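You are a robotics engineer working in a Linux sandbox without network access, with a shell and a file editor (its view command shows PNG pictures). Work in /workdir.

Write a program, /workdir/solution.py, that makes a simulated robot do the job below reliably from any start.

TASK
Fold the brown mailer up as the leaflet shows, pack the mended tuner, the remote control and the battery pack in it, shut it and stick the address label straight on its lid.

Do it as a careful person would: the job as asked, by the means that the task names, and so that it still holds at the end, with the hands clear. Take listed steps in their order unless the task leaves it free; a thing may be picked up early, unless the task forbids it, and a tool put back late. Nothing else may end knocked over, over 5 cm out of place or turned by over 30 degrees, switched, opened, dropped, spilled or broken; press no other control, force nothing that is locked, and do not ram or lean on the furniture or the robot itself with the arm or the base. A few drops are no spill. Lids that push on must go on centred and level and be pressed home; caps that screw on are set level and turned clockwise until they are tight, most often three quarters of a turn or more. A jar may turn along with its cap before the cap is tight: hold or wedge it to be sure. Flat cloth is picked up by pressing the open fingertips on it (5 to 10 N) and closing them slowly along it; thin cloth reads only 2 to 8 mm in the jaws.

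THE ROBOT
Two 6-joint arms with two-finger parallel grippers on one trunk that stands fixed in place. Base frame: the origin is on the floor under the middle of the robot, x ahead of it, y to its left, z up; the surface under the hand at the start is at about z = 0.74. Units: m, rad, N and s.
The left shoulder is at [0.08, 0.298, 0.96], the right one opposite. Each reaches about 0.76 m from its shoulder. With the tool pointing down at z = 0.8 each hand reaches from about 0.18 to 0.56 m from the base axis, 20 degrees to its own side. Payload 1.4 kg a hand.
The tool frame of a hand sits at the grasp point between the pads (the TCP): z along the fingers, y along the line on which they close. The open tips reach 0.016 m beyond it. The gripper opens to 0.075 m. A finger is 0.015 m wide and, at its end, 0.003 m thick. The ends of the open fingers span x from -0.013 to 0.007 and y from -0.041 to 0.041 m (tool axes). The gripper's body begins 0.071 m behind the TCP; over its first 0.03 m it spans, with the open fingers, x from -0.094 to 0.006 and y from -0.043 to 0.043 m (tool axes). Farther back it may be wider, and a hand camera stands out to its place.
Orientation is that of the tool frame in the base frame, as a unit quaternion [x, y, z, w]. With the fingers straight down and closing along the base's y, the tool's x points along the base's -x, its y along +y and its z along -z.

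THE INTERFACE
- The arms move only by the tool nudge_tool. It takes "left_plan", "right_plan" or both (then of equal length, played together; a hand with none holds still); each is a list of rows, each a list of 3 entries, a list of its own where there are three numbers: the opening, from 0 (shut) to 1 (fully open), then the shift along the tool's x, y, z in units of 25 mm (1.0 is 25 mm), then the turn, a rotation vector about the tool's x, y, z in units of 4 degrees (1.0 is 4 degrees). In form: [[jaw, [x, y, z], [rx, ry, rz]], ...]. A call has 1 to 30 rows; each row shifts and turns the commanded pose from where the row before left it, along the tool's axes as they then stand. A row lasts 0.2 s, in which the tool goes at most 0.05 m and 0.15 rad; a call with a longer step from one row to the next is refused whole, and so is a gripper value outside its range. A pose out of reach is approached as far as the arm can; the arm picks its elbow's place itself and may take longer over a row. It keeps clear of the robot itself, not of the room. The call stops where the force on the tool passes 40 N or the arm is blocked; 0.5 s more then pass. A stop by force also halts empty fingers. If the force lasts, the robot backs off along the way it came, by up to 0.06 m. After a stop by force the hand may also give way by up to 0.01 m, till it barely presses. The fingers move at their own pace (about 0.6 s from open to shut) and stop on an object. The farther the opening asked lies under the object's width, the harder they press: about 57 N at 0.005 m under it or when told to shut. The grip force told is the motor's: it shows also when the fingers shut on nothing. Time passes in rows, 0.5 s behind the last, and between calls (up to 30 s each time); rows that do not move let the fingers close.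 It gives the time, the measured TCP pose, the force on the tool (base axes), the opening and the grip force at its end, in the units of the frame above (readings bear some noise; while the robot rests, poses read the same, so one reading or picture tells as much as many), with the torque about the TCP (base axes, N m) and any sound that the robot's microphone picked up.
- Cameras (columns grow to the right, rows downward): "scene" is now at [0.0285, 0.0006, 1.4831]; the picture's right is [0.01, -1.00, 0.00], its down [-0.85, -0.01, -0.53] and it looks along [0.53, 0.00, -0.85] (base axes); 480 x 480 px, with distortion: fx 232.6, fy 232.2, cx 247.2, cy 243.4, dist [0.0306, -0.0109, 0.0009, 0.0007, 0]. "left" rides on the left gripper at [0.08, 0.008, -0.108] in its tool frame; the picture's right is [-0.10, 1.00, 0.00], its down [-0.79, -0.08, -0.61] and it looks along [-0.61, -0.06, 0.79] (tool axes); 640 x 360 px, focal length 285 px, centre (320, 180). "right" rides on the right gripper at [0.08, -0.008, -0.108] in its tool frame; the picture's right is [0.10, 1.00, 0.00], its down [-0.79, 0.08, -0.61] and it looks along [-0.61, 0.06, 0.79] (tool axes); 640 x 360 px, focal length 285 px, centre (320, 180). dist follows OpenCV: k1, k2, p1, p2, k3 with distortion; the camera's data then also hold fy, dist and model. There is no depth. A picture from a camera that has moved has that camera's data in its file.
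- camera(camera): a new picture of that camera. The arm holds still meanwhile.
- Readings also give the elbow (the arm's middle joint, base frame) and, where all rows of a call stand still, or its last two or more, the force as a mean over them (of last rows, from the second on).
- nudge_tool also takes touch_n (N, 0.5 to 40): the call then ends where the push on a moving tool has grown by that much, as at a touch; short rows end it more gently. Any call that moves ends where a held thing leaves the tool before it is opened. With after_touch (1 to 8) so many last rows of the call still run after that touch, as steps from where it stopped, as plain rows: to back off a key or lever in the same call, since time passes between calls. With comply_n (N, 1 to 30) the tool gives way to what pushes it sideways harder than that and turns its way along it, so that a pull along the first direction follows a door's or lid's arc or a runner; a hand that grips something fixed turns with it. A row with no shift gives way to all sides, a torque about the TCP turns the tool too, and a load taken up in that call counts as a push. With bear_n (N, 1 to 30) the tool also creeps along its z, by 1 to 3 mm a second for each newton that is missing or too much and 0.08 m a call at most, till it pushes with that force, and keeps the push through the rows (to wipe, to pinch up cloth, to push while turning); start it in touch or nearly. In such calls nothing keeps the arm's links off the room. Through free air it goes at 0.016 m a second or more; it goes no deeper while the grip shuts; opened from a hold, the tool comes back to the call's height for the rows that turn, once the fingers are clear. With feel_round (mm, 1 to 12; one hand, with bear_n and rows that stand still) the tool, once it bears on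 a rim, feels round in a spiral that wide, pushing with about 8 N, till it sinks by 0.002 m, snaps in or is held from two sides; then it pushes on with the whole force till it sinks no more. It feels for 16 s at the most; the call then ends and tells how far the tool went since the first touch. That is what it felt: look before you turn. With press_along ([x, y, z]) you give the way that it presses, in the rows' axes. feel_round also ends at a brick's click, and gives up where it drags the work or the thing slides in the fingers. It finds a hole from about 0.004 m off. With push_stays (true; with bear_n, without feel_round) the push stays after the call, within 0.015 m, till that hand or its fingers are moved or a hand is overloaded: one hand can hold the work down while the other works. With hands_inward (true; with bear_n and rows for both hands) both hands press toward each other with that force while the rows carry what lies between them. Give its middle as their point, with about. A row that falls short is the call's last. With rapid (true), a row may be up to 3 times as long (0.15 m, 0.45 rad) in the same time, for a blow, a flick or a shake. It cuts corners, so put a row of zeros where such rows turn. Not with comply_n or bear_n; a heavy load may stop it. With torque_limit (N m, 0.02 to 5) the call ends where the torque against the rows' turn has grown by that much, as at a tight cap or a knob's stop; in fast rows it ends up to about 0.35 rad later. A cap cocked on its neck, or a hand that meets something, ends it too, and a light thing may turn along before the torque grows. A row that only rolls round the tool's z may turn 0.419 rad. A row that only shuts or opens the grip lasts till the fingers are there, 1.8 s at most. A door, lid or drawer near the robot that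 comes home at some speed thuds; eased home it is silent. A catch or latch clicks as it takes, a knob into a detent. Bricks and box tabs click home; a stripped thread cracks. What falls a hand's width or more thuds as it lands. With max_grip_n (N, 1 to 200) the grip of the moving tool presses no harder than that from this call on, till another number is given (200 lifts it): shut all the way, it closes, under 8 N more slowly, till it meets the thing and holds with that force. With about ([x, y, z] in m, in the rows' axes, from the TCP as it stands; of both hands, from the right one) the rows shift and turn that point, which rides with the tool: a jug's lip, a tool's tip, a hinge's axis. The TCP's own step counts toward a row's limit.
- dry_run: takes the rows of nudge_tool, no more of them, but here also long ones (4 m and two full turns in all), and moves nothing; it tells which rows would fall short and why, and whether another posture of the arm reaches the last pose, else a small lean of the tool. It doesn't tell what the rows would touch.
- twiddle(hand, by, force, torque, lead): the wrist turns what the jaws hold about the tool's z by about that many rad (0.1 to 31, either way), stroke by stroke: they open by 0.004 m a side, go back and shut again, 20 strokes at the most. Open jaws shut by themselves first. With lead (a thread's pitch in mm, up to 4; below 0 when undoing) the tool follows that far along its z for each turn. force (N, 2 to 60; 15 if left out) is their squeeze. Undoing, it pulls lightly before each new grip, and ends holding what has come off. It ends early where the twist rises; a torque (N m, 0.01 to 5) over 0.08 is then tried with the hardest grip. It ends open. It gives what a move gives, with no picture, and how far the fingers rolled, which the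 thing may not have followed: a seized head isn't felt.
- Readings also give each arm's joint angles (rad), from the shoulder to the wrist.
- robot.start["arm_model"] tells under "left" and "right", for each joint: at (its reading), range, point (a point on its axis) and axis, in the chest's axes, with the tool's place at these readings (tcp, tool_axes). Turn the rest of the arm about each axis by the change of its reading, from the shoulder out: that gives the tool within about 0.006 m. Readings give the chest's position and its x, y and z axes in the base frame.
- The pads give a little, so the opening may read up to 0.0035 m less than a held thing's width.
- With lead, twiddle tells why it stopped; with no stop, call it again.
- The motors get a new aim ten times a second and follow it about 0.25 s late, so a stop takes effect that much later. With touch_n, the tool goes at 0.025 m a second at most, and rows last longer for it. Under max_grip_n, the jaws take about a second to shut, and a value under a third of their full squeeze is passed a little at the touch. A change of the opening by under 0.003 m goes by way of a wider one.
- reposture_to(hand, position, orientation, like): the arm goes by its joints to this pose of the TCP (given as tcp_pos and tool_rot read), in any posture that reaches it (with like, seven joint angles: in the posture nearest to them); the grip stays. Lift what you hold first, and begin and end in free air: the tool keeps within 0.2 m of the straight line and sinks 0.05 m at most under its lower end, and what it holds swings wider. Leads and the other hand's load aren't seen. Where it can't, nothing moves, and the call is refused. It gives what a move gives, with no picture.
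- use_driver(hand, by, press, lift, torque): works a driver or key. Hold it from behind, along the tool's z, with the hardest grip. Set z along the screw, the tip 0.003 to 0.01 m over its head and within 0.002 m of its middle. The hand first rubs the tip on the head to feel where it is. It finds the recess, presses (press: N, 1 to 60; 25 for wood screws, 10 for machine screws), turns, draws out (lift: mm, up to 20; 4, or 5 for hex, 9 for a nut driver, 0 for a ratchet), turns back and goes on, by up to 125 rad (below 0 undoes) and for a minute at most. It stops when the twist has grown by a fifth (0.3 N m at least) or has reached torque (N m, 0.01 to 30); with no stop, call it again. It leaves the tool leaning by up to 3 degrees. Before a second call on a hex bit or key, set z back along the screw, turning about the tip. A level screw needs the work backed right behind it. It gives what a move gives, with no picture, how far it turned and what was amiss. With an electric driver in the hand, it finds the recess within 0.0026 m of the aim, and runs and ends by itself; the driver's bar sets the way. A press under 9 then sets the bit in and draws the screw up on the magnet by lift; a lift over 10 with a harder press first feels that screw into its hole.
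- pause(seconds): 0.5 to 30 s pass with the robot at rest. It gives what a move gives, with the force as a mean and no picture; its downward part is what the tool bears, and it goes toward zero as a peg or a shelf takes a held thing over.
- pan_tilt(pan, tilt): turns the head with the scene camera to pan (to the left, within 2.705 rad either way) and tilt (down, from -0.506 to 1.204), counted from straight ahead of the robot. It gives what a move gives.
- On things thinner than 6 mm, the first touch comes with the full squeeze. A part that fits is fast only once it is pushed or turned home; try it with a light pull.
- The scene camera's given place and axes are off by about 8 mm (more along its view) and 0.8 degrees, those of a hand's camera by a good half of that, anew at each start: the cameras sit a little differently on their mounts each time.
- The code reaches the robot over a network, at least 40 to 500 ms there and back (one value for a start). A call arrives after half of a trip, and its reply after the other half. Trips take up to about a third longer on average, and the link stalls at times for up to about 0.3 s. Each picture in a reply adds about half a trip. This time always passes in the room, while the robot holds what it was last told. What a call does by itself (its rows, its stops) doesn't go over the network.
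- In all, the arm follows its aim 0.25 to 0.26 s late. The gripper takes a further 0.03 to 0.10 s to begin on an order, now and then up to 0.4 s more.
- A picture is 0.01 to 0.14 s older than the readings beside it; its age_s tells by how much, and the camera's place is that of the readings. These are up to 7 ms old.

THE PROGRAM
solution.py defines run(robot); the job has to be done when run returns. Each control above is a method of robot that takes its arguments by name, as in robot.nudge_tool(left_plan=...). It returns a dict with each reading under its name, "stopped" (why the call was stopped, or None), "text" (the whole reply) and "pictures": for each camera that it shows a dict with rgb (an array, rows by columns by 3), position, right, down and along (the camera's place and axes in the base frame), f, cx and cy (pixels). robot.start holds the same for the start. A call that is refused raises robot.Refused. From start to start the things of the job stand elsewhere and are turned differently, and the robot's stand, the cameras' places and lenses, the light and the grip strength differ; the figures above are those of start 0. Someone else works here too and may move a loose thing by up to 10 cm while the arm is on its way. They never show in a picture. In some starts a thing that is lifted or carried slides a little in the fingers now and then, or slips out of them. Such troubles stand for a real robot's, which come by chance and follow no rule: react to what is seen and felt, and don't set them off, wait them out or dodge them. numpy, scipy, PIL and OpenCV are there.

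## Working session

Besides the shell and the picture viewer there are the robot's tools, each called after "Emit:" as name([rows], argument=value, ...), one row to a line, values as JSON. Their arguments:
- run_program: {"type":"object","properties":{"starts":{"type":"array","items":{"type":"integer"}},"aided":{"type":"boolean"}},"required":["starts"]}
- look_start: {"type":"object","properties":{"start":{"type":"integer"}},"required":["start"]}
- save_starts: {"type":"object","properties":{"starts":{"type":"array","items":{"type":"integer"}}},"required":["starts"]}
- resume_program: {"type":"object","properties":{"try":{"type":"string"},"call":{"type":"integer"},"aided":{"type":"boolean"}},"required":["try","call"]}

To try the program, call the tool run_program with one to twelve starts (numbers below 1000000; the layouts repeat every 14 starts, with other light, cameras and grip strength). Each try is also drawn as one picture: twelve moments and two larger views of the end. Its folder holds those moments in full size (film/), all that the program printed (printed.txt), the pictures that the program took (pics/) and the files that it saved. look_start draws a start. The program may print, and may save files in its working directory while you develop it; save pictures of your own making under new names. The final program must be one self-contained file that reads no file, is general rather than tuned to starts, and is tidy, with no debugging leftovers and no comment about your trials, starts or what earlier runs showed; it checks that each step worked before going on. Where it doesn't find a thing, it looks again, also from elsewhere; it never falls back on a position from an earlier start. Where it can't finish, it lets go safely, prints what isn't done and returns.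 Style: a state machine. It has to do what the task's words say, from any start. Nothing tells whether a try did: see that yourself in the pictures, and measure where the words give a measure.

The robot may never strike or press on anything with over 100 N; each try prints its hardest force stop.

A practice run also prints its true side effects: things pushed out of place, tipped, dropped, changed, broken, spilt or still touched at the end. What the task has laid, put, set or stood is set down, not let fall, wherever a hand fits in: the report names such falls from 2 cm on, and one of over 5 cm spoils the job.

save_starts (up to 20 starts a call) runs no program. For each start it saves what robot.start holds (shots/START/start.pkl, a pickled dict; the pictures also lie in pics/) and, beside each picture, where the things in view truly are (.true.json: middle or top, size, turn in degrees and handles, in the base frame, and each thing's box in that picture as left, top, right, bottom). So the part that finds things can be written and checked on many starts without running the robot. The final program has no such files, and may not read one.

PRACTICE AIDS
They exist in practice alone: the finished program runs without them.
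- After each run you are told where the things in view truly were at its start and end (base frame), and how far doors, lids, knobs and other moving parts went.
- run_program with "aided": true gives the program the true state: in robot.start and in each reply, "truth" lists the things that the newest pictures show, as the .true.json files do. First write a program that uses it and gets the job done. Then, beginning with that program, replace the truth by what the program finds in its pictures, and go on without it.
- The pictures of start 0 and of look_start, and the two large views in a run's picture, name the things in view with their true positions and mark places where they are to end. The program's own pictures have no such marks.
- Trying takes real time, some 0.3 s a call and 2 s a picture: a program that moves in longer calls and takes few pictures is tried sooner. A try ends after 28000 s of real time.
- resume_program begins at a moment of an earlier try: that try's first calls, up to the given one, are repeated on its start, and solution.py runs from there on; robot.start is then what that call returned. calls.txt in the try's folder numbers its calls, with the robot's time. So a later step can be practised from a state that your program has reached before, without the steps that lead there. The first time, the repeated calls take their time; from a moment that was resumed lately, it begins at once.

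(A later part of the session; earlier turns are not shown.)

```bash
cd /workdir && cat src/e_bench.py src/g_walls.py
```

```text
# ---------------------------------------------------------------- working at the mailer

TABLE = 0.74


class Bench(Body):
    def __init__(self, robot):
        super().__init__(robot)
        self.box, self.folds = None, dict.fromkeys(PANELS, 0.0)

    def parked(self, arm):
        return Pose([0.27, arm.side * 0.42, 0.95], ori(arm.side * 10), JAW_MAX)

    def look(self, arm=None):
        name = arm.hand if arm else "scene"
        picture = self.robot.camera(camera=name)["pictures"][name]
        return HandView(picture, arm) if arm else View(picture)

    def viewpoint(self, arm, target, R, distance):
        """The pose in which the hand's camera looks at a point from a distance."""
        camera, along = vec(0.08, 0.008 * arm.side, -0.124), unit([-0.61, -0.06 * arm.side, 0.79])
        return Pose(target - R @ (camera + distance * along), R, JAW_MAX)

    def find_blank(self):
        self.take(self.robot.pan_tilt(pan=0.0, tilt=1.05))
        self.move({arm: self.parked(arm) for arm in self.arms.values()}, speed=0.2)
        self.box, score = match_creases(self.look(), Frame([0.35, 0, TABLE], 0), 0.2, np.arange(-50, 51, 2))

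    def measure_arms(self):
        """Each hand's camera looks at the blank from several sides, which tells where the fingers truly are."""
        views, tips = [], {}
        for arm in self.arms.values():
            own = []
            for u, v, heading, pitch, roll, distance in ((0.0, 0.0, -30, -15, -10, 0.26), (0.01, 0.03, -70, 5, 20, 0.22),
                                                         (0.03, 0.0, -40, -10, 70, 0.22), (0.0, -0.06, -40, 20, 0, 0.21),
                                                         (0.13, 0.0, -10, 0, -20, 0.24), (0.02, 0.08, -10, -10, -40, 0.21)):
                R = ori(arm.side * heading, pitch, arm.side * roll)
                pose = self.viewpoint(arm, self.box.out([u, arm.side * v, 0]), R, distance)
                pose.p[0] += max(0.0, 0.2 - (pose.p + R @ vec(0.09, 0, -0.124))[0], 0.21 - (pose.p - 0.2 * R[:, 2])[0])
                self.move({arm: pose}, speed=0.2, rest=2)
                view = self.look(arm)
                view.seen = find_creases(view, self.box, 0.02 if own else 0.045)
                own.append(view)
                self.box = fit_arms(own, self.box, {})
            tips[arm] = find_fingertips(own)
            self.box = fit_arms(own, self.box, tips)
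            for view in own:
                view.seen = find_creases(view, self.box, 0.01)
            views += own
            self.move({arm: arm.goal.but(by=0.08 * Z)}, {arm: self.parked(arm)}, speed=0.2)
        self.box = fit_arms(views, self.box, tips)
        self.views, self.tips = views, tips

    def park(self):
        self.move({arm: self.parked(arm) for arm in self.both}, speed=0.2)

    def locate(self, *loose):
        pass

    # -- poses and small skills

    def at(self, p, R, jaw=0.0, push=(0, 0, 0), finger=0):
        """A pose given in the mailer's axes; with finger 1 or -1, p is the place of that fingertip."""
        R = self.box.R @ R
        return Pose(self.box.out(p) - finger * jaw / 2 * R[:, 1], R, jaw, self.box.R @ vec(*push))

    def on(self, panel, folds, p, R, jaw=0.0, push=(0, 0, 0), finger=0):
        """A pose given on the flat blank, carried along with a panel."""
        turn, shift = placement(panel, folds)
        return self.at(turn @ vec(*p) + shift, turn @ R, jaw, turn @ vec(*push), finger)

    def hold_down(self, arm, pose, force):
        self.move({arm: pose.but(0.012 * Z)}, speed=0.15)
        self.move({arm: pose}, speed=0.025)
        self.move({arm: pose.but(push=-force * Z)})

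    def let_up(self, arm, height=0.03):
        self.move({arm: arm.goal.but()}, {arm: arm.goal.but(height * Z)})

    def lies_at(self, goal, distance=0.012, angle=4):
        return np.linalg.norm(goal.o - self.box.o) < distance and abs(goal.yaw - self.box.yaw) < angle

    def slide(self, arms, goal):
        """Hands that have hold of the mailer slide it to a frame."""
        start = self.box
        grips = {arm: (start.into(arm.goal.p), start.R.T @ arm.goal.R, arm.goal.jaw) for arm in arms}
        keys = []
        for share in np.linspace(0.2, 1, 5):
            self.box = start.toward(goal, share)
            keys.append({arm: self.at(*grip) for arm, grip in grips.items()})
        self.move(*keys, speed=0.07)

    def bear_on(self, arm, force):
        """A hand that has hold of the mailer presses it on the table."""
        self.move({arm: arm.goal.but(push=-0.6 * force * Z)}, speed=0.04)
        self.move({arm: arm.goal.but(arm.now.p - arm.goal.p, push=-force * Z)})

    def drag(self, goal, u, v, z):
        """Both hands press on the mailer, one each side of its middle, and slide it to a frame."""
        def spot(arm, share):
            return self.box.toward(goal, share).out([u, arm.side * v, z])

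        def hands(share, up=0.0, down=0.0, pull=0.0):
            return {arm: Pose(spot(arm, share) + up * Z, ori(-arm.side * 60, 24), 0.0,
                              pull * unit(spot(arm, share + 0.01) - spot(arm, share)) - down * Z) for arm in self.both}

        for _ in range(3):
            if self.lies_at(goal):
                return
            self.move(hands(0, 0.06), speed=0.2)
            self.locate()
            self.move(hands(0, 0.012))
            self.move(hands(0), hands(0, down=4), speed=0.025)
            self.move(*[hands(share, down=4, pull=2) for share in np.linspace(0, 1, 6)], speed=0.06)
            self.catch_up(self.both)
            self.move(hands(1), hands(1, 0.07))
            self.box = goal
            self.locate()
        require(self.lies_at(goal, 0.02, 7), "the mailer could not be slid into place")


# ---------------------------------------------------------------- the back and front walls

ONE_CARD = (0.0014, 0.0045)  # what the jaws read on one layer of card
LEFT_WING = ("wing", 1)


def holds(arm, widths):
    return widths[0] < arm.width < widths[1]


class Walls(Bench):
    def by_wing(self, arm, back, lid, wing, slant, jaw=0.0, push=(0, 0, 0), out=0.0, u=0.192):
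        """A pinch on the hand's own wing of the lid, the fingers slanting toward the wall."""
        s, out = arm.side, out - 0.014
        pose = self.on(("wing", s), {"back": back, "lid": lid, ("wing", s): wing},
                       (u + out * sind(slant), s * (0.135 + out * cosd(slant)), CARD / 2), ori(-s * (90 + slant), 90, -s * 90), jaw)
        return pose.but(push=self.box.R @ vec(*push))

    def at_wing_edge(self, tilt, deg, along=0.0, down=0.0, beyond=0.0, above=0.0):
        """The left hand's outer finger against the edge of its wing, bent by deg, pushing along the card."""
        ray, normal = vec(0, cosd(deg), sind(deg)), vec(0, -sind(deg), cosd(deg))
        push = crease_moment(deg, 0.114) / 0.065 * normal * (along > 0) - along * ray - down * Z
        return {self.left: self.at(vec(0.208, 0.092, 0.002 + above) + (0.065 + beyond) * ray, rot(X, -tilt) @ ori(0, 18), JAW_MAX, push, 1)}

    def on_flat_lid(self):
        return self.at((0.195, -0.025, 0.005), ori(45, 33))

    def square_blank(self):
        self.drag(self.flat_place, 0.05, 0.11, 0.004)
        return "bend_wing"

    def bend_wing(self):
        """The right hand holds the lid down. The left one lifts the wing's edge by friction, till a fingertip fits under it."""
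        left, right = self.both
        edge = self.at_wing_edge
        self.move({right: self.on_flat_lid().but(0.05 * Z), **edge(10, 0, beyond=0.01, above=0.06)}, speed=0.2)
        self.locate(LEFT_WING)
        self.hold_down(right, self.on_flat_lid(), 14)
        for force in (8, 9, 7, 8, 10, 6) * 2:
            if self.folds[LEFT_WING] > 4:
                break
            self.move(edge(10, 0, beyond=0.008, above=0.025), edge(10, 0, beyond=0.006, above=0.01))
            self.move(edge(10, 0, beyond=0.006), speed=0.02)
            self.move(*[edge(10, 0, along, down) for along, down in ((1, 0), (1, 7), (2, 0), (2, 7), (force - 1, 5), (force, 2))], speed=0.04)
            self.move(edge(10, 15, force), edge(8, 34, force))
            slipped = (left.goal.p - left.now.p) @ self.box.R[:, 1] > 0.015
            self.move(edge(10, 16, 3.0), edge(10, 16, beyond=0.012))
            if slipped:
                self.locate(LEFT_WING)
            else:
                self.folds[LEFT_WING] = 6
        require(self.folds[LEFT_WING] > 4, "the wing's edge could not be lifted from the table")
        if self.folds[LEFT_WING] < 17:
            self.move(edge(22, 0, beyond=0.005, above=0.012))
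            self.move(edge(22, 0, beyond=0.002), speed=0.02)
            self.move(edge(22, 0, 2, beyond=-0.002), edge(22, 12, 4, beyond=-0.003, above=-0.008), speed=0.04, rest=0)
            self.move(edge(20, 35, 3, above=-0.012), edge(15, 62, 1, above=-0.02), speed=0.07)
            self.move(edge(15, 30, beyond=0.015))
            self.folds[LEFT_WING] = 27
        return "take_wing"

    def take_wing(self):
        left, right = self.both
        self.move({left: self.by_wing(left, 0, 0, 35, -25, 0.04, out=0.05)}, speed=0.2)
        self.locate(LEFT_WING)
        require(self.folds[LEFT_WING] > 15, "the wing does not stay bent")
        bent = max(35, self.folds[LEFT_WING])
        self.move({left: self.by_wing(left, 0, 0, bent, -25, 0.04, out=0.045).but(-0.015 * Z)})
        self.move({left: self.by_wing(left, 0, 0, bent, -25, 0.03, out=0.02).but(-0.003 * Z)},
                  {left: self.by_wing(left, 0, 0, bent, -25, 0.012).but(0.002 * Z)}, speed=0.05)
        self.move({left: self.by_wing(left, 0, 0, 35, -25)}, speed=0.03, rest=6, max_grip_n=25)
        require(holds(left, ONE_CARD), "the wing is not between the fingers")
        self.folds[LEFT_WING] = 33
        self.let_up(right)
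        return "raise_back_wall"

    def raise_back_wall(self):
        """The left hand swings lid and wall up by the wing while the right one holds the floor."""
        left, right = self.both

        def on_floor():
            return self.at((-0.015, 0.04, 0.005), ori(55, 32))

        self.move({right: on_floor().but(0.03 * Z)}, speed=0.2)
        self.hold_down(right, on_floor(), 14)
        self.move(*[{left: self.by_wing(left, back, min(10, back / 3), wing, slant, push=1.8 * vec(-sind(back), 0, cosd(back)))}
                    for back, wing, slant in ((15, 32, -22), (30, 28, -15), (50, 22, -5), (70, 10, 14), (86, 0, 30))], speed=0.06, max_grip_n=12)
        self.move({left: self.by_wing(left, 84, 3, 0, 30, push=(-1.5, 0, -4))}, max_grip_n=60, rest=3)
        require(holds(left, ONE_CARD), "the wing slipped from the fingers")
        self.folds.update({"back": 82, "lid": 5, LEFT_WING: 2})
        self.let_up(right)
        return "set_back_wall"

    def set_back_wall(self):
        """Held by both wings the wall is bent far over, to stay up, and the mailer is moved out to where it is folded."""
        left, right = self.both

        def wings(back, lid, push=(0, 0, 0)):
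            return {arm: self.by_wing(arm, back, lid, -0.6 * lid, 30 if arm is left else 20 + 1.8 * lid, push=push) for arm in self.both}

        def open_at(out):
            return {right: self.by_wing(right, self.folds["back"], self.folds["lid"], 0, 28, 0.06, out=out)}

        self.move({right: self.at((-0.03, -0.1, 0.1), ori(55, 35, 30), 0.06)}, open_at(0.06), speed=0.15)
        self.locate("back")
        self.move(open_at(0.05), open_at(0), speed=0.08)
        self.grip([right], 0.0, 60, rest=5)
        require(all(holds(arm, ONE_CARD) for arm in self.both), "a wing is not between the fingers")
        self.move(wings(80, 0))
        self.box = Frame([0.405, *self.fold_place.o[1:]], self.fold_place.yaw)
        self.move(wings(80, 0), speed=0.06)
        self.folds["back"] = 72
        self.locate("back")
        self.move(wings(85, 3, (-1.5, 0, -5)), wings(100, 8, (-2, 0, -5)), wings(115, 10, (-1.5, 0, -3.5)), wings(131, 12, (-1, 0, -2.5)), speed=0.06, rest=5)
        self.move(wings(110, 6, (-1, 0, -2)), wings(88, 0), speed=0.06)
        self.box = self.fold_place
        self.move(wings(88, 0, (0.4, 0, 0)), speed=0.06)
        self.move({left: self.by_wing(left, 86, 0, 0, 30, 0.06)}, rest=4, max_grip_n=200)
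        self.move({left: self.by_wing(left, 88, 0, 0, 25, 0.06, out=0.052)}, {left: self.at((-0.03, 0.17, 0.15), ori(-75, 40), JAW_MAX)}, speed=0.15)
        self.folds.update({"back": 84, "lid": 1, LEFT_WING: 1})
        return "raise_front_wall"

    def raise_front_wall(self):
        """The right hand lifts its side of the mailer by the wing, so that the left one can take the front wall and turn it up."""
        left, right = self.both

        def lifted(deg, down=0.0):
            pose, pivot, turn = self.by_wing(right, 85, 0, 0, 20), self.box.out((0, 0.16, 0)), rot(self.box.R[:, 0], -deg)
            return {right: Pose(pivot + turn @ (pose.p - pivot), turn @ pose.R, 0.0, -down * Z)}

        def under(u, z, tilt, jaw=JAW_MAX):
            return {left: self.at((u, 0.035, z), rot(Y, -tilt) @ ori(-90, 38), jaw, finger=-1)}

        def wall_at(deg, jaw=0.0, down=0.0):
            return {left: self.at((-0.064 - 0.044 * cosd(deg), 0.04, 0.002 + 0.044 * sind(deg)), rot(Y, deg - 90) @ ori(-90, 38), jaw, -down * Z)}

        self.move(under(-0.16, 0.11, 15), speed=0.2)
        self.locate("back")
        self.move(lifted(0), lifted(20), speed=0.06)
        self.move(under(-0.165, 0.055, 18), under(-0.158, 0.022, 26), speed=0.08)
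        self.move(under(-0.114, 0.022, 42), speed=0.06)
        self.move({**lifted(9), **under(-0.104, 0.027, 42, 0.05)}, {**lifted(0, 3), **under(-0.098, 0.032, 42, 0.02)}, speed=0.05)
        self.move(wall_at(48), rest=4, max_grip_n=40)
        require(holds(left, (ONE_CARD[0], 0.01)), "the front wall is not between the fingers")
        self.move(wall_at(60, down=2), wall_at(75, down=3), wall_at(92, down=4), speed=0.06, max_grip_n=200)
        require(holds(left, ONE_CARD), "the front wall slipped from the fingers")
        self.move({right: self.by_wing(right, 80, 0, 0, 20, 0.07)}, rest=3)
        self.move({right: self.by_wing(right, 82, 0, 10, 20, 0.07, out=0.055)}, {right: self.at((0.01, -0.19, 0.13), ori(70, 48, 20), 0.06)}, speed=0.15)
        self.folds.update({"front": 89, "back": 71})
        self.locate("back")
        require(self.folds["back"] > 58, "the back wall does not stay up")
        if not self.lies_at(self.fold_place):
            self.slide([left], self.fold_place)
        self.bear_on(left, 8)
        return "hold_right_ears"
```

```bash
cd /workdir && cat src/h_sides.py src/z_machine.py src/dev.py src/exp60.py
```

```text
# ---------------------------------------------------------------- the ears and the side walls

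THREE_CARDS = (0.007, 0.0115)
EAR_PUSH = {  # where an ear is pushed, and the fingers' lean, pitch and roll by the ear's angle
    "front": (-0.104, {0: (52, 38, 0), 60: (56, 25, 0), 120: (62, 10, 0), 165: (66, 3, 0)}),
    "back": (0.092, {20: (56, 15, 0), 60: (55, 26, 0), 90: (50, 40, 15), 115: (40, 42, 50), 150: (26, 37, 85)})}


def sideways(s, lean, pitch, roll=0.0):
    """Fingers pitched forward and leaned so that they point in from the side s."""
    return rot(X, -s * lean) @ ori(0, pitch, s * roll)


def rolled(s, outer, over):
    """The folds of a side whose top and inner wall together have come over by an angle."""
    return {("outer", s): outer, ("top", s): min(over, 95), ("inner", s): max(over - 95, 0)}


class Sides(Walls):
    def beside(self, arm, u, v, z, lean, pitch, jaw=0.0, push=(0, 0, 0)):
        return {arm: self.at((u, arm.side * v, z), sideways(arm.side, lean, pitch), jaw, push)}

    def astride(self, arm, jaw=0.0, down=0.0, lean=0.0, up=0.0, u=0.014):
        """The fingers deep on both sides of the hand's own side of the mailer, the palm on its top."""
        s = arm.side
        R = rot(X, -s * 1.15 * lean) @ ori(0, 38)
        return {arm: self.at(vec(u, s * 0.103, 0) + rot(X, -s * lean) @ vec(0, -s * 0.003, 0.012) - up * R[:, 2], R, jaw, -down * Z)}

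    def by_wall(self, arm, jaw=0.0, down=0.0, lean=0.0, up=0.0):
        """A pinch on the middle of the hand's own finished side wall."""
        s = arm.side
        return {arm: self.at(vec(0.01, s * 0.104, up) + rot(X, -s * lean) @ vec(0, -s * 0.0045, 0.028), rot(X, -s * 1.1 * lean) @ ori(0, 38), jaw, -down * Z)}

    def on_ear(self, arm, wall, deg, load=1.0, radius=0.044):
        s, (u, leans) = arm.side, EAR_PUSH[wall]
        turn, shift = placement((wall + " ear", s), {wall: self.folds[wall], (wall + " ear", s): deg})
        R = sideways(s, *[np.interp(deg, list(leans), column) for column in zip(*leans.values())])
        return {arm: self.at(turn @ vec(u, s * (0.1005 + radius), -0.005) + shift, R, 0.0, load * crease_moment(deg, 0.067) / radius * turn[:, 2])}

    def fold_ear(self, arm, wall, to=174):
        """An ear is folded in; it springs back by about half."""
        ear, rest = (wall + " ear", arm.side), 0.53 * (to - 8)
        for _ in range(2):
            now = self.folds[ear]
            if now > rest - 10:
                return
            self.move(self.beside(arm, 0.0, 0.18, 0.07, 50, 15), self.on_ear(arm, wall, now - 15, 0, 0.085), self.on_ear(arm, wall, now - 30, 0, 0.075), speed=0.15)
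            self.locate("back")
            self.move(self.on_ear(arm, wall, now - 30, 0))
            self.move(*[self.on_ear(arm, wall, deg) for deg in np.linspace(now, to, 9)], speed=0.07)
            self.move(*[self.on_ear(arm, wall, deg, load) for deg, load in zip(np.linspace(to, rest - 35, 6), (0.8, 0.6, 0.3, 0, 0, 0))])
            self.folds[ear] = rest
            self.locate(ear)
        require(self.folds[ear] > rest - 18, "an ear does not stay folded")

    def hold_right_ears(self):
        """The right hand folds its ears in and takes both between its fingers, which holds the two walls up."""
        left, right = self.both
        self.fold_ear(right, "front")
        self.fold_ear(right, "back", 125)
        self.move(self.beside(right, -0.005, 0.17, 0.08, 45, 25), self.beside(right, -0.01, 0.13, 0.105, 10, 35, 0.07), self.beside(right, -0.01, 0.112, 0.105, 0, 38, 0.07))
        self.locate("back")
        self.move(self.beside(right, 0.02, 0.112, 0.03, 0, 38, 0.07), speed=0.08)
        self.move(self.astride(right, 0.007, up=0.008, u=0.02), rest=3, speed=0.015)
        self.move(self.astride(right, 0.007, 8), speed=0.025)
        self.move({left: left.goal.but(jaw=0.04)}, rest=4, max_grip_n=200)
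        self.move({left: left.goal.but(self.box.R @ vec(0, 0.03, 0.06))})
        return "square_back_wall"

    def square_back_wall(self):
        """The left hand pulls the lid upright by its wing; then the right one clamps its ears."""
        left, right = self.both

        def round_wing(back, jaw, out=0.0, wing=20):
            return {left: self.by_wing(left, back, self.folds["lid"], wing, 18, jaw, out=out)}

        self.move({left: self.at((-0.02, 0.17, 0.14), ori(-70, 45), 0.06)}, round_wing(self.folds["back"], 0.06, 0.055), speed=0.15)
        self.locate("front", "back")
        require(self.folds["front"] > 78, "the front wall fell back")
        self.move(round_wing(self.folds["back"], 0.06, 0.045), round_wing(self.folds["back"], 0.06, wing=12), speed=0.08)
        self.move(round_wing(92, 0.006, wing=3), speed=0.04, rest=2)
        self.folds["back"] = 89
        for _ in range(3):
            self.locate("back")
            if self.folds["back"] > 87:
                break
            self.move({left: left.goal.but(-0.12 * cosd(self.folds["back"]) * self.box.R[:, 0])}, speed=0.04)
        self.grip([right], 0.0)
        require(holds(right, ONE_CARD), "the ears are not between the fingers")
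        self.move({**self.astride(right, down=9), **round_wing(89, 0.05, wing=3)}, rest=3)
        self.move(round_wing(89, 0.05, 0.055), {left: self.at((0.0, 0.19, 0.11), ori(-70, 50, -30))}, speed=0.15)
        return "roll_left_side"

    def raise_side(self, arm, hold):
        """The holding hand tips the mailer so that the other one gets under the side, and raises it."""
        s = arm.side

        def on_outer(deg, lean, radius, load=1.0):
            turn, shift = placement(("outer", s), {("outer", s): deg})
            return {arm: self.at(turn @ vec(-0.01, s * (0.103 + radius), -0.004) + shift, sideways(s, lean, 22), 0.0, load * 0.14 / radius * turn[:, 2])}

        self.move(self.beside(arm, 0.0, 0.18, 0.085, 45, 20), self.beside(arm, 0.03, 0.268, 0.1, 28, 20))
        self.locate()
        self.move(hold(14), speed=0.05)
        self.move(self.beside(arm, 0.03, 0.268, 0.05, 28, 20), self.beside(arm, 0.02, 0.225, 0.048, 40, 22), speed=0.06)
        self.move({**hold(10), **self.beside(arm, 0.0, 0.185, 0.042, 58, 22)}, {**hold(0), **on_outer(42, 68, 0.065)}, speed=0.05)
        self.folds["outer", s] = 38
        self.locate(("outer", s))
        require(self.folds["outer", s] > 20, "the finger did not get under the side")
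        self.move(on_outer(58, 68, 0.06), on_outer(75, 70, 0.056), on_outer(88, 70, 0.056), speed=0.05)
        self.move(on_outer(55, 70, 0.06, 0), speed=0.06)
        self.folds["outer", s] = 54

    def roll_side(self, arm):
        """One finger leads the inner wall over and down; the other one backs the outer wall, and the two close on them."""
        s = arm.side

        def lead(outer, over, radius, lean, force):
            turn, shift = placement(("inner", s), rolled(s, outer, over))
            return {arm: self.at(turn @ vec(-0.012, s * (0.1833 + radius), -0.002) + shift, sideways(s, lean, 24), 0.06, force * turn[:, 2], -s)}

        def span(over, below, radius):
            inside = folded(("inner", s), rolled(s, 90, over), (-0.01, s * (0.1833 + radius), -CARD / 2))
            outside = folded(("outer", s), rolled(s, 90, over), (-0.01, s * (0.1766 - below), 0))
            gap = outside - inside
            lean = np.degrees(np.arctan2(-gap[2], s * gap[1]))
            return {arm: self.at((inside + outside) / 2, sideways(s, lean, 22), np.linalg.norm(gap), -2 * Z)}

        self.move(lead(52, 0, 0.035, 72, 0), speed=0.06, rest=2)
        self.locate(("outer", s))
        self.move(lead(70, 0, 0.036, 72, 1), lead(90, 0, 0.036, 72, 2), lead(90, 35, 0.038, 68, 3), lead(90, 70, 0.042, 45, 3), speed=0.05)
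        self.folds.update({("outer", s): 90, ("top", s): 60, ("inner", s): 12})
        self.locate(("top", s))
        self.move(span(95, 0.022, 0.045), span(120, 0.026, 0.048), speed=0.04, max_grip_n=40)
        self.move(span(150, 0.035, 0.048), span(180, 0.045, 0.045), speed=0.04)
        self.grip([arm], 0.0, 40)
        require(holds(arm, THREE_CARDS), "the inner wall did not come down against the ears")
        self.folds.update({("top", s): 90, ("inner", s): 90})

    def latch_side(self, arm, clicks):
        """The palm presses the rolled side down till its tabs click into the floor."""
        self.grip([arm], 0.011)
        self.locate()
        self.move(self.astride(arm, 0.011, up=0.02, u=0.024), speed=0.05)
        self.move(self.astride(arm, 0.011, u=0.024), self.astride(arm, 0.011, 8, u=0.024), speed=0.025)
        for squeeze, down in ((8, 12), (40, 16), (8, 20), (60, 20)):
            self.grip([arm], 0.0, squeeze)
            self.move(self.astride(arm, 0.0, down, u=0.024), speed=0.04)
            self.grip([arm], 0.013)
            if self.clicks >= clicks + 2:
                return
        raise Failed("the side's tabs did not click home")

    def roll_left_side(self):
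        left, right = self.both
        clicks = self.clicks
        self.fold_ear(left, "front")
        self.fold_ear(left, "back")
        self.raise_side(left, lambda lean: self.astride(right, down=9, lean=lean))
        self.roll_side(left)
        self.latch_side(left, clicks)
        return "change_sides"

    def change_sides(self):
        left, right = self.both
        self.move(self.by_wall(left, 0.03), speed=0.06)
        self.locate()
        self.move(self.by_wall(left, 0.03))
        self.grip([left], 0.0)
        require(holds(left, THREE_CARDS), "the side wall is not between the fingers")
        self.move({**self.by_wall(left, down=8), **self.astride(right, 0.035)}, rest=3)
        self.move(self.beside(right, -0.01, 0.1, 0.1, 0, 38, 0.035), speed=0.1)
        self.move(self.by_wall(left, up=0.002))
        self.slide([left], self.second_place)
        self.move(self.by_wall(left, down=12))
        self.locate(("front ear", -1), ("back ear", -1))
        return "roll_right_side"

    def roll_right_side(self):
        left, right = self.both
        clicks = self.clicks
        self.fold_ear(right, "front")
        self.fold_ear(right, "back")
        self.raise_side(right, lambda lean: self.by_wall(left, down=4 if lean else 12, lean=lean))
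        self.roll_side(right)
        self.latch_side(right, clicks)
        self.leave_walls()
        return "pack"

    def leave_walls(self):
        self.move({arm: self.by_wall(arm, 0.04)[arm] for arm in self.both}, rest=3, max_grip_n=200)
        self.move({arm: self.at((0.0, arm.side * 0.1, 0.105), ori(0, 38), 0.04) for arm in self.both}, speed=0.08)
        self.locate()


class Job(Sides):
    def survey(self):
        self.find_blank()
        self.measure_arms()
        self.choose_places()
        return "square_blank"

# ---------------------------------------------------------------- development helpers
import pickle, time, io
_cks = open('cks.pkl', 'wb')
np.set_printoptions(precision=4, suppress=True, linewidth=220)
SHORT = {'front wall': 'F', 'back wall': 'B', 'lid': 'Lid', 'tuck flap': 'T', 'left front ear': 'lfe', 'right front ear': 'rfe', 'left back ear': 'lbe', 'right back ear': 'rbe',
         'left outer wall': 'lo', 'left wall top': 'lt', 'left inner wall': 'li', 'right outer wall': 'ro', 'right wall top': 'rt', 'right inner wall': 'ri', 'left lid wing': 'lw', 'right lid wing': 'rw'}
TR = {}
FRESH = set()
_log = open('log.txt', 'w')
_print = print
def print(*a):
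    _print(*a, file=_log, flush=True)
def note(r):
    FRESH.clear()
    for t in r.get('truth') or []:
        TR[t['name']] = t; FRESH.add(t['name'])
    extra = [l for l in r['text'].split('\n') if not l.startswith(('t:', 'left_', 'right_', 'chest', 'head', 'left joints', 'right joints', 'taken', 'stops so far'))]
    if extra: print('   !!', ' | '.join(extra)[:400])
_take = Body.take
def take(self, r):
    _take(self, r); note(r)
    for a in self.arms.values():
        if getattr(a, 'miss', 0) > 0.002: print('   !! miss', a.hand, round(a.miss * 1000), np.degrees(a.q_goal).round().astype(int)); a.miss = 0
    b = io.BytesIO(); keep = self.__dict__.pop('views', None); _P(b).dump((self, dict(TR), self.robot.n))
    if keep is not None: self.views = keep
    pickle.dump((self.robot.n, b.getvalue()), _cks); _cks.flush()
    if HALT and r['stopped'] and ('limit' in r['text'] or 'blocked' in r['text']): show(self, 'HALT'); raise SystemExit
HALT = False
Body.take = take
def true_box():
    t = TR['brown mailer']
    return vec(*t['centre'][:2], 0.74), rot(Z, t['yaw'] + 90)
def show(b, tag='', who='lr'):
    t = TR['brown mailer']; o, R = b.box.o, b.box.R
    s = ' '.join(f"{v}={TR['brown mailer ' + k]['now']:.0f}" for k, v in SHORT.items() if 'brown mailer ' + k in FRESH and abs(TR['brown mailer ' + k]['now'] - SHOWN.get(k, 0)) > 1.2 and not SHOWN.update({k: TR['brown mailer ' + k]['now']}))
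    f = lambda v: '(' + ','.join(f'{round(x * 1000)}' for x in v) + ')'
    print(f"#{b.robot.n} {tag}: {f(t['centre'][:2])}y{t['yaw'] + 90:.0f}{' t%d' % t['tilt'] if t['tilt'] else ''} {s} |", ' '.join(f"{a.hand[0]}e{f(R.T @ (a.now.p - a.goal.p))}F{f(R.T @ a.force / 1000)}" + (f'w{a.width * 1000:.1f}' if 0.0005 < a.width < 0.015 else '') for a in b.arms.values() if a.hand[0] in who))
SHOWN = {}
def cal_report(j):
    print('box', j.box.o, j.box.yaw, 'true', TR.get('brown mailer'))
    print([(len(v.seen[0]), round(float(np.median(abs(line_misses(v, j.box, v.seen)))), 1)) for v in j.views])
    for a in j.arms.values():
        v = next(v for v in j.views if v.arm is a)
        print(a.hand, np.degrees(a.offset).round(1), (a.errors[6:12] * 1000).round(1), (v.project(finger_corners(v.width), *v.mounted()) - j.tips[a]).ravel().round(1))
class Spy:
    def __init__(s, robot): s.r = robot; s.n = 0; s.start = robot.start; s.Refused = robot.Refused; note(robot.start)
    def __getattr__(s, k):
        def f(**kw):
            s.n += 1
            r = getattr(s.r, k)(**kw)
            if k == 'camera': note(r)
            return r
        return f
class _P(pickle.Pickler):
    def persistent_id(s, o):
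        if isinstance(o, Spy): return 'robot'
        if isinstance(o, type) and o.__module__ == Spy.__module__ and globals().get(o.__name__) is o: return o.__name__
def freeze(o, name):
    with open(name, 'wb') as f: _P(f).dump(o)
def thaw(name, robot=None):
    u = pickle.Unpickler.__new__(type('U', (pickle.Unpickler,), {'persistent_load': lambda s, k: robot if k == 'robot' else globals()[k]}))
    u.__init__(open(name, 'rb') if isinstance(name, str) else io.BytesIO(name)); return u.load()
def ck(j, name):
    freeze((j, dict(TR), j.robot.n), f'ck_{name}.pkl'); print(f'## checkpoint {name}: call {j.robot.n} t {j.reply["t"]}')
def stored(path, call):
    f = open(f'/workdir/runs/{path}/cks.pkl', 'rb'); got = None
    while f.peek(1):
        n, b = pickle.load(f)
        if n <= call: got = b
    return got
def resume(robot, path, call=None):
    spy = Spy(robot); fresh = dict(TR)
    j, tr, spy.n = thaw(stored(path, call) if call else '/workdir/runs/' + path + '.pkl', spy); TR.update(tr); TR.update(fresh)
    spy.n = call or spy.n; j.__dict__.pop('views', None)
    if hasattr(type(robot), 'adopt'): robot.adopt(j)
    return j
def retrack(j):
    if hasattr(type(j.robot.r),'adopt'): return
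    t=TR['brown mailer']
    if not hasattr(j,'bias'): j.bias=(j.box.o[:2]-t['centre'][:2],j.box.yaw-t['yaw'])
    j.box=Frame([*(j.bias[0]+t['centre'][:2]),TABLE],j.bias[1]+t['yaw'])

import sys
_move = Body.move
def move(self, *keys, **kw):
    fr = sys._getframe(1)
    while fr.f_code.co_name in ('move', 'grip'): fr = fr.f_back
    try: _move(self, *keys, **kw)
    finally:
        if self.box is not None and TR: show(self, f'{fr.f_code.co_name}+{fr.f_lineno - fr.f_code.co_firstlineno}', ''.join(a.hand[0] for a in self.both if any(a in k for k in keys)))
Body.move = move
def mocked(j): return hasattr(type(j.robot.r), 'adopt')
def true_name(k):
    n, s = (k, 0) if isinstance(k, str) else k
    return 'brown mailer ' + {0: '', 1: 'left ', -1: 'right '}[s] + {'front': 'front wall', 'back': 'back wall', 'tuck': 'tuck flap', 'outer': 'outer wall', 'top': 'wall top', 'inner': 'inner wall', 'wing': 'lid wing'}.get(n, n)
_data = open('looks.pkl', 'wb')
def true_locate(j, *loose):
    seen, views = set(), []
    for a in (j.left, j.right, None):
        v = j.look(a); seen |= FRESH; v.rgb = cv2.imencode('.jpg', v.rgb, [cv2.IMWRITE_JPEG_QUALITY, 97])[1]; views.append(v)
    fr = sys._getframe(1); b = io.BytesIO(); keep = j.__dict__.pop('views', None)
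    _P(b).dump((j, views, loose, {k: TR[k] for k in seen}))
    pickle.dump((j.robot.n, f'{fr.f_code.co_name}+{fr.f_lineno - fr.f_code.co_firstlineno}', b.getvalue()), _data); _data.flush()
    retrack(j)
    for k in loose:
        if mocked(j): continue
        if true_name(k) in seen: j.folds[k] = TR[true_name(k)]['now']
        else: print('   (no truth for', k, ')')
Bench.locate = true_locate
def true_places(j):
    j.look(); retrack(j); t = TR['address label']; F = Frame(t['centre'], t['yaw'] + 90)
    y = max(-0.05, F.out([(-0.028, 0.059, 0), (0.092, 0.059, 0)])[:, 1].max() + 0.285)
    j.flat_place = Frame([np.clip(j.box.o[0], 0.33, 0.36), y, TABLE], 0); j.fold_place = Frame([0.44, y, TABLE], 55 * y); j.second_place = Frame([0.435, min(y + 0.08, 0.17), TABLE], 0)
Job.choose_places = true_places
def machine(j, state, until=()):
    global holds
    if mocked(j):
        holds = lambda *a: True
        globals()['require'] = lambda *a: None
        Body.clicks = property(lambda s: s.robot.n, lambda s, v: None)
    while state not in until:
        print(f'## {state} call {j.robot.n} t {j.reply["t"]:.0f}')
        try: state = getattr(j, state)()
        except Failed as why:
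            print('## FAILED', why); j.look(); j.look(j.left); j.look(j.right); return
    print(f'## {state} call {j.robot.n} t {j.reply["t"]:.0f}')
def run(robot):
    machine(Job(Spy(robot)),'survey',('pack',))
```

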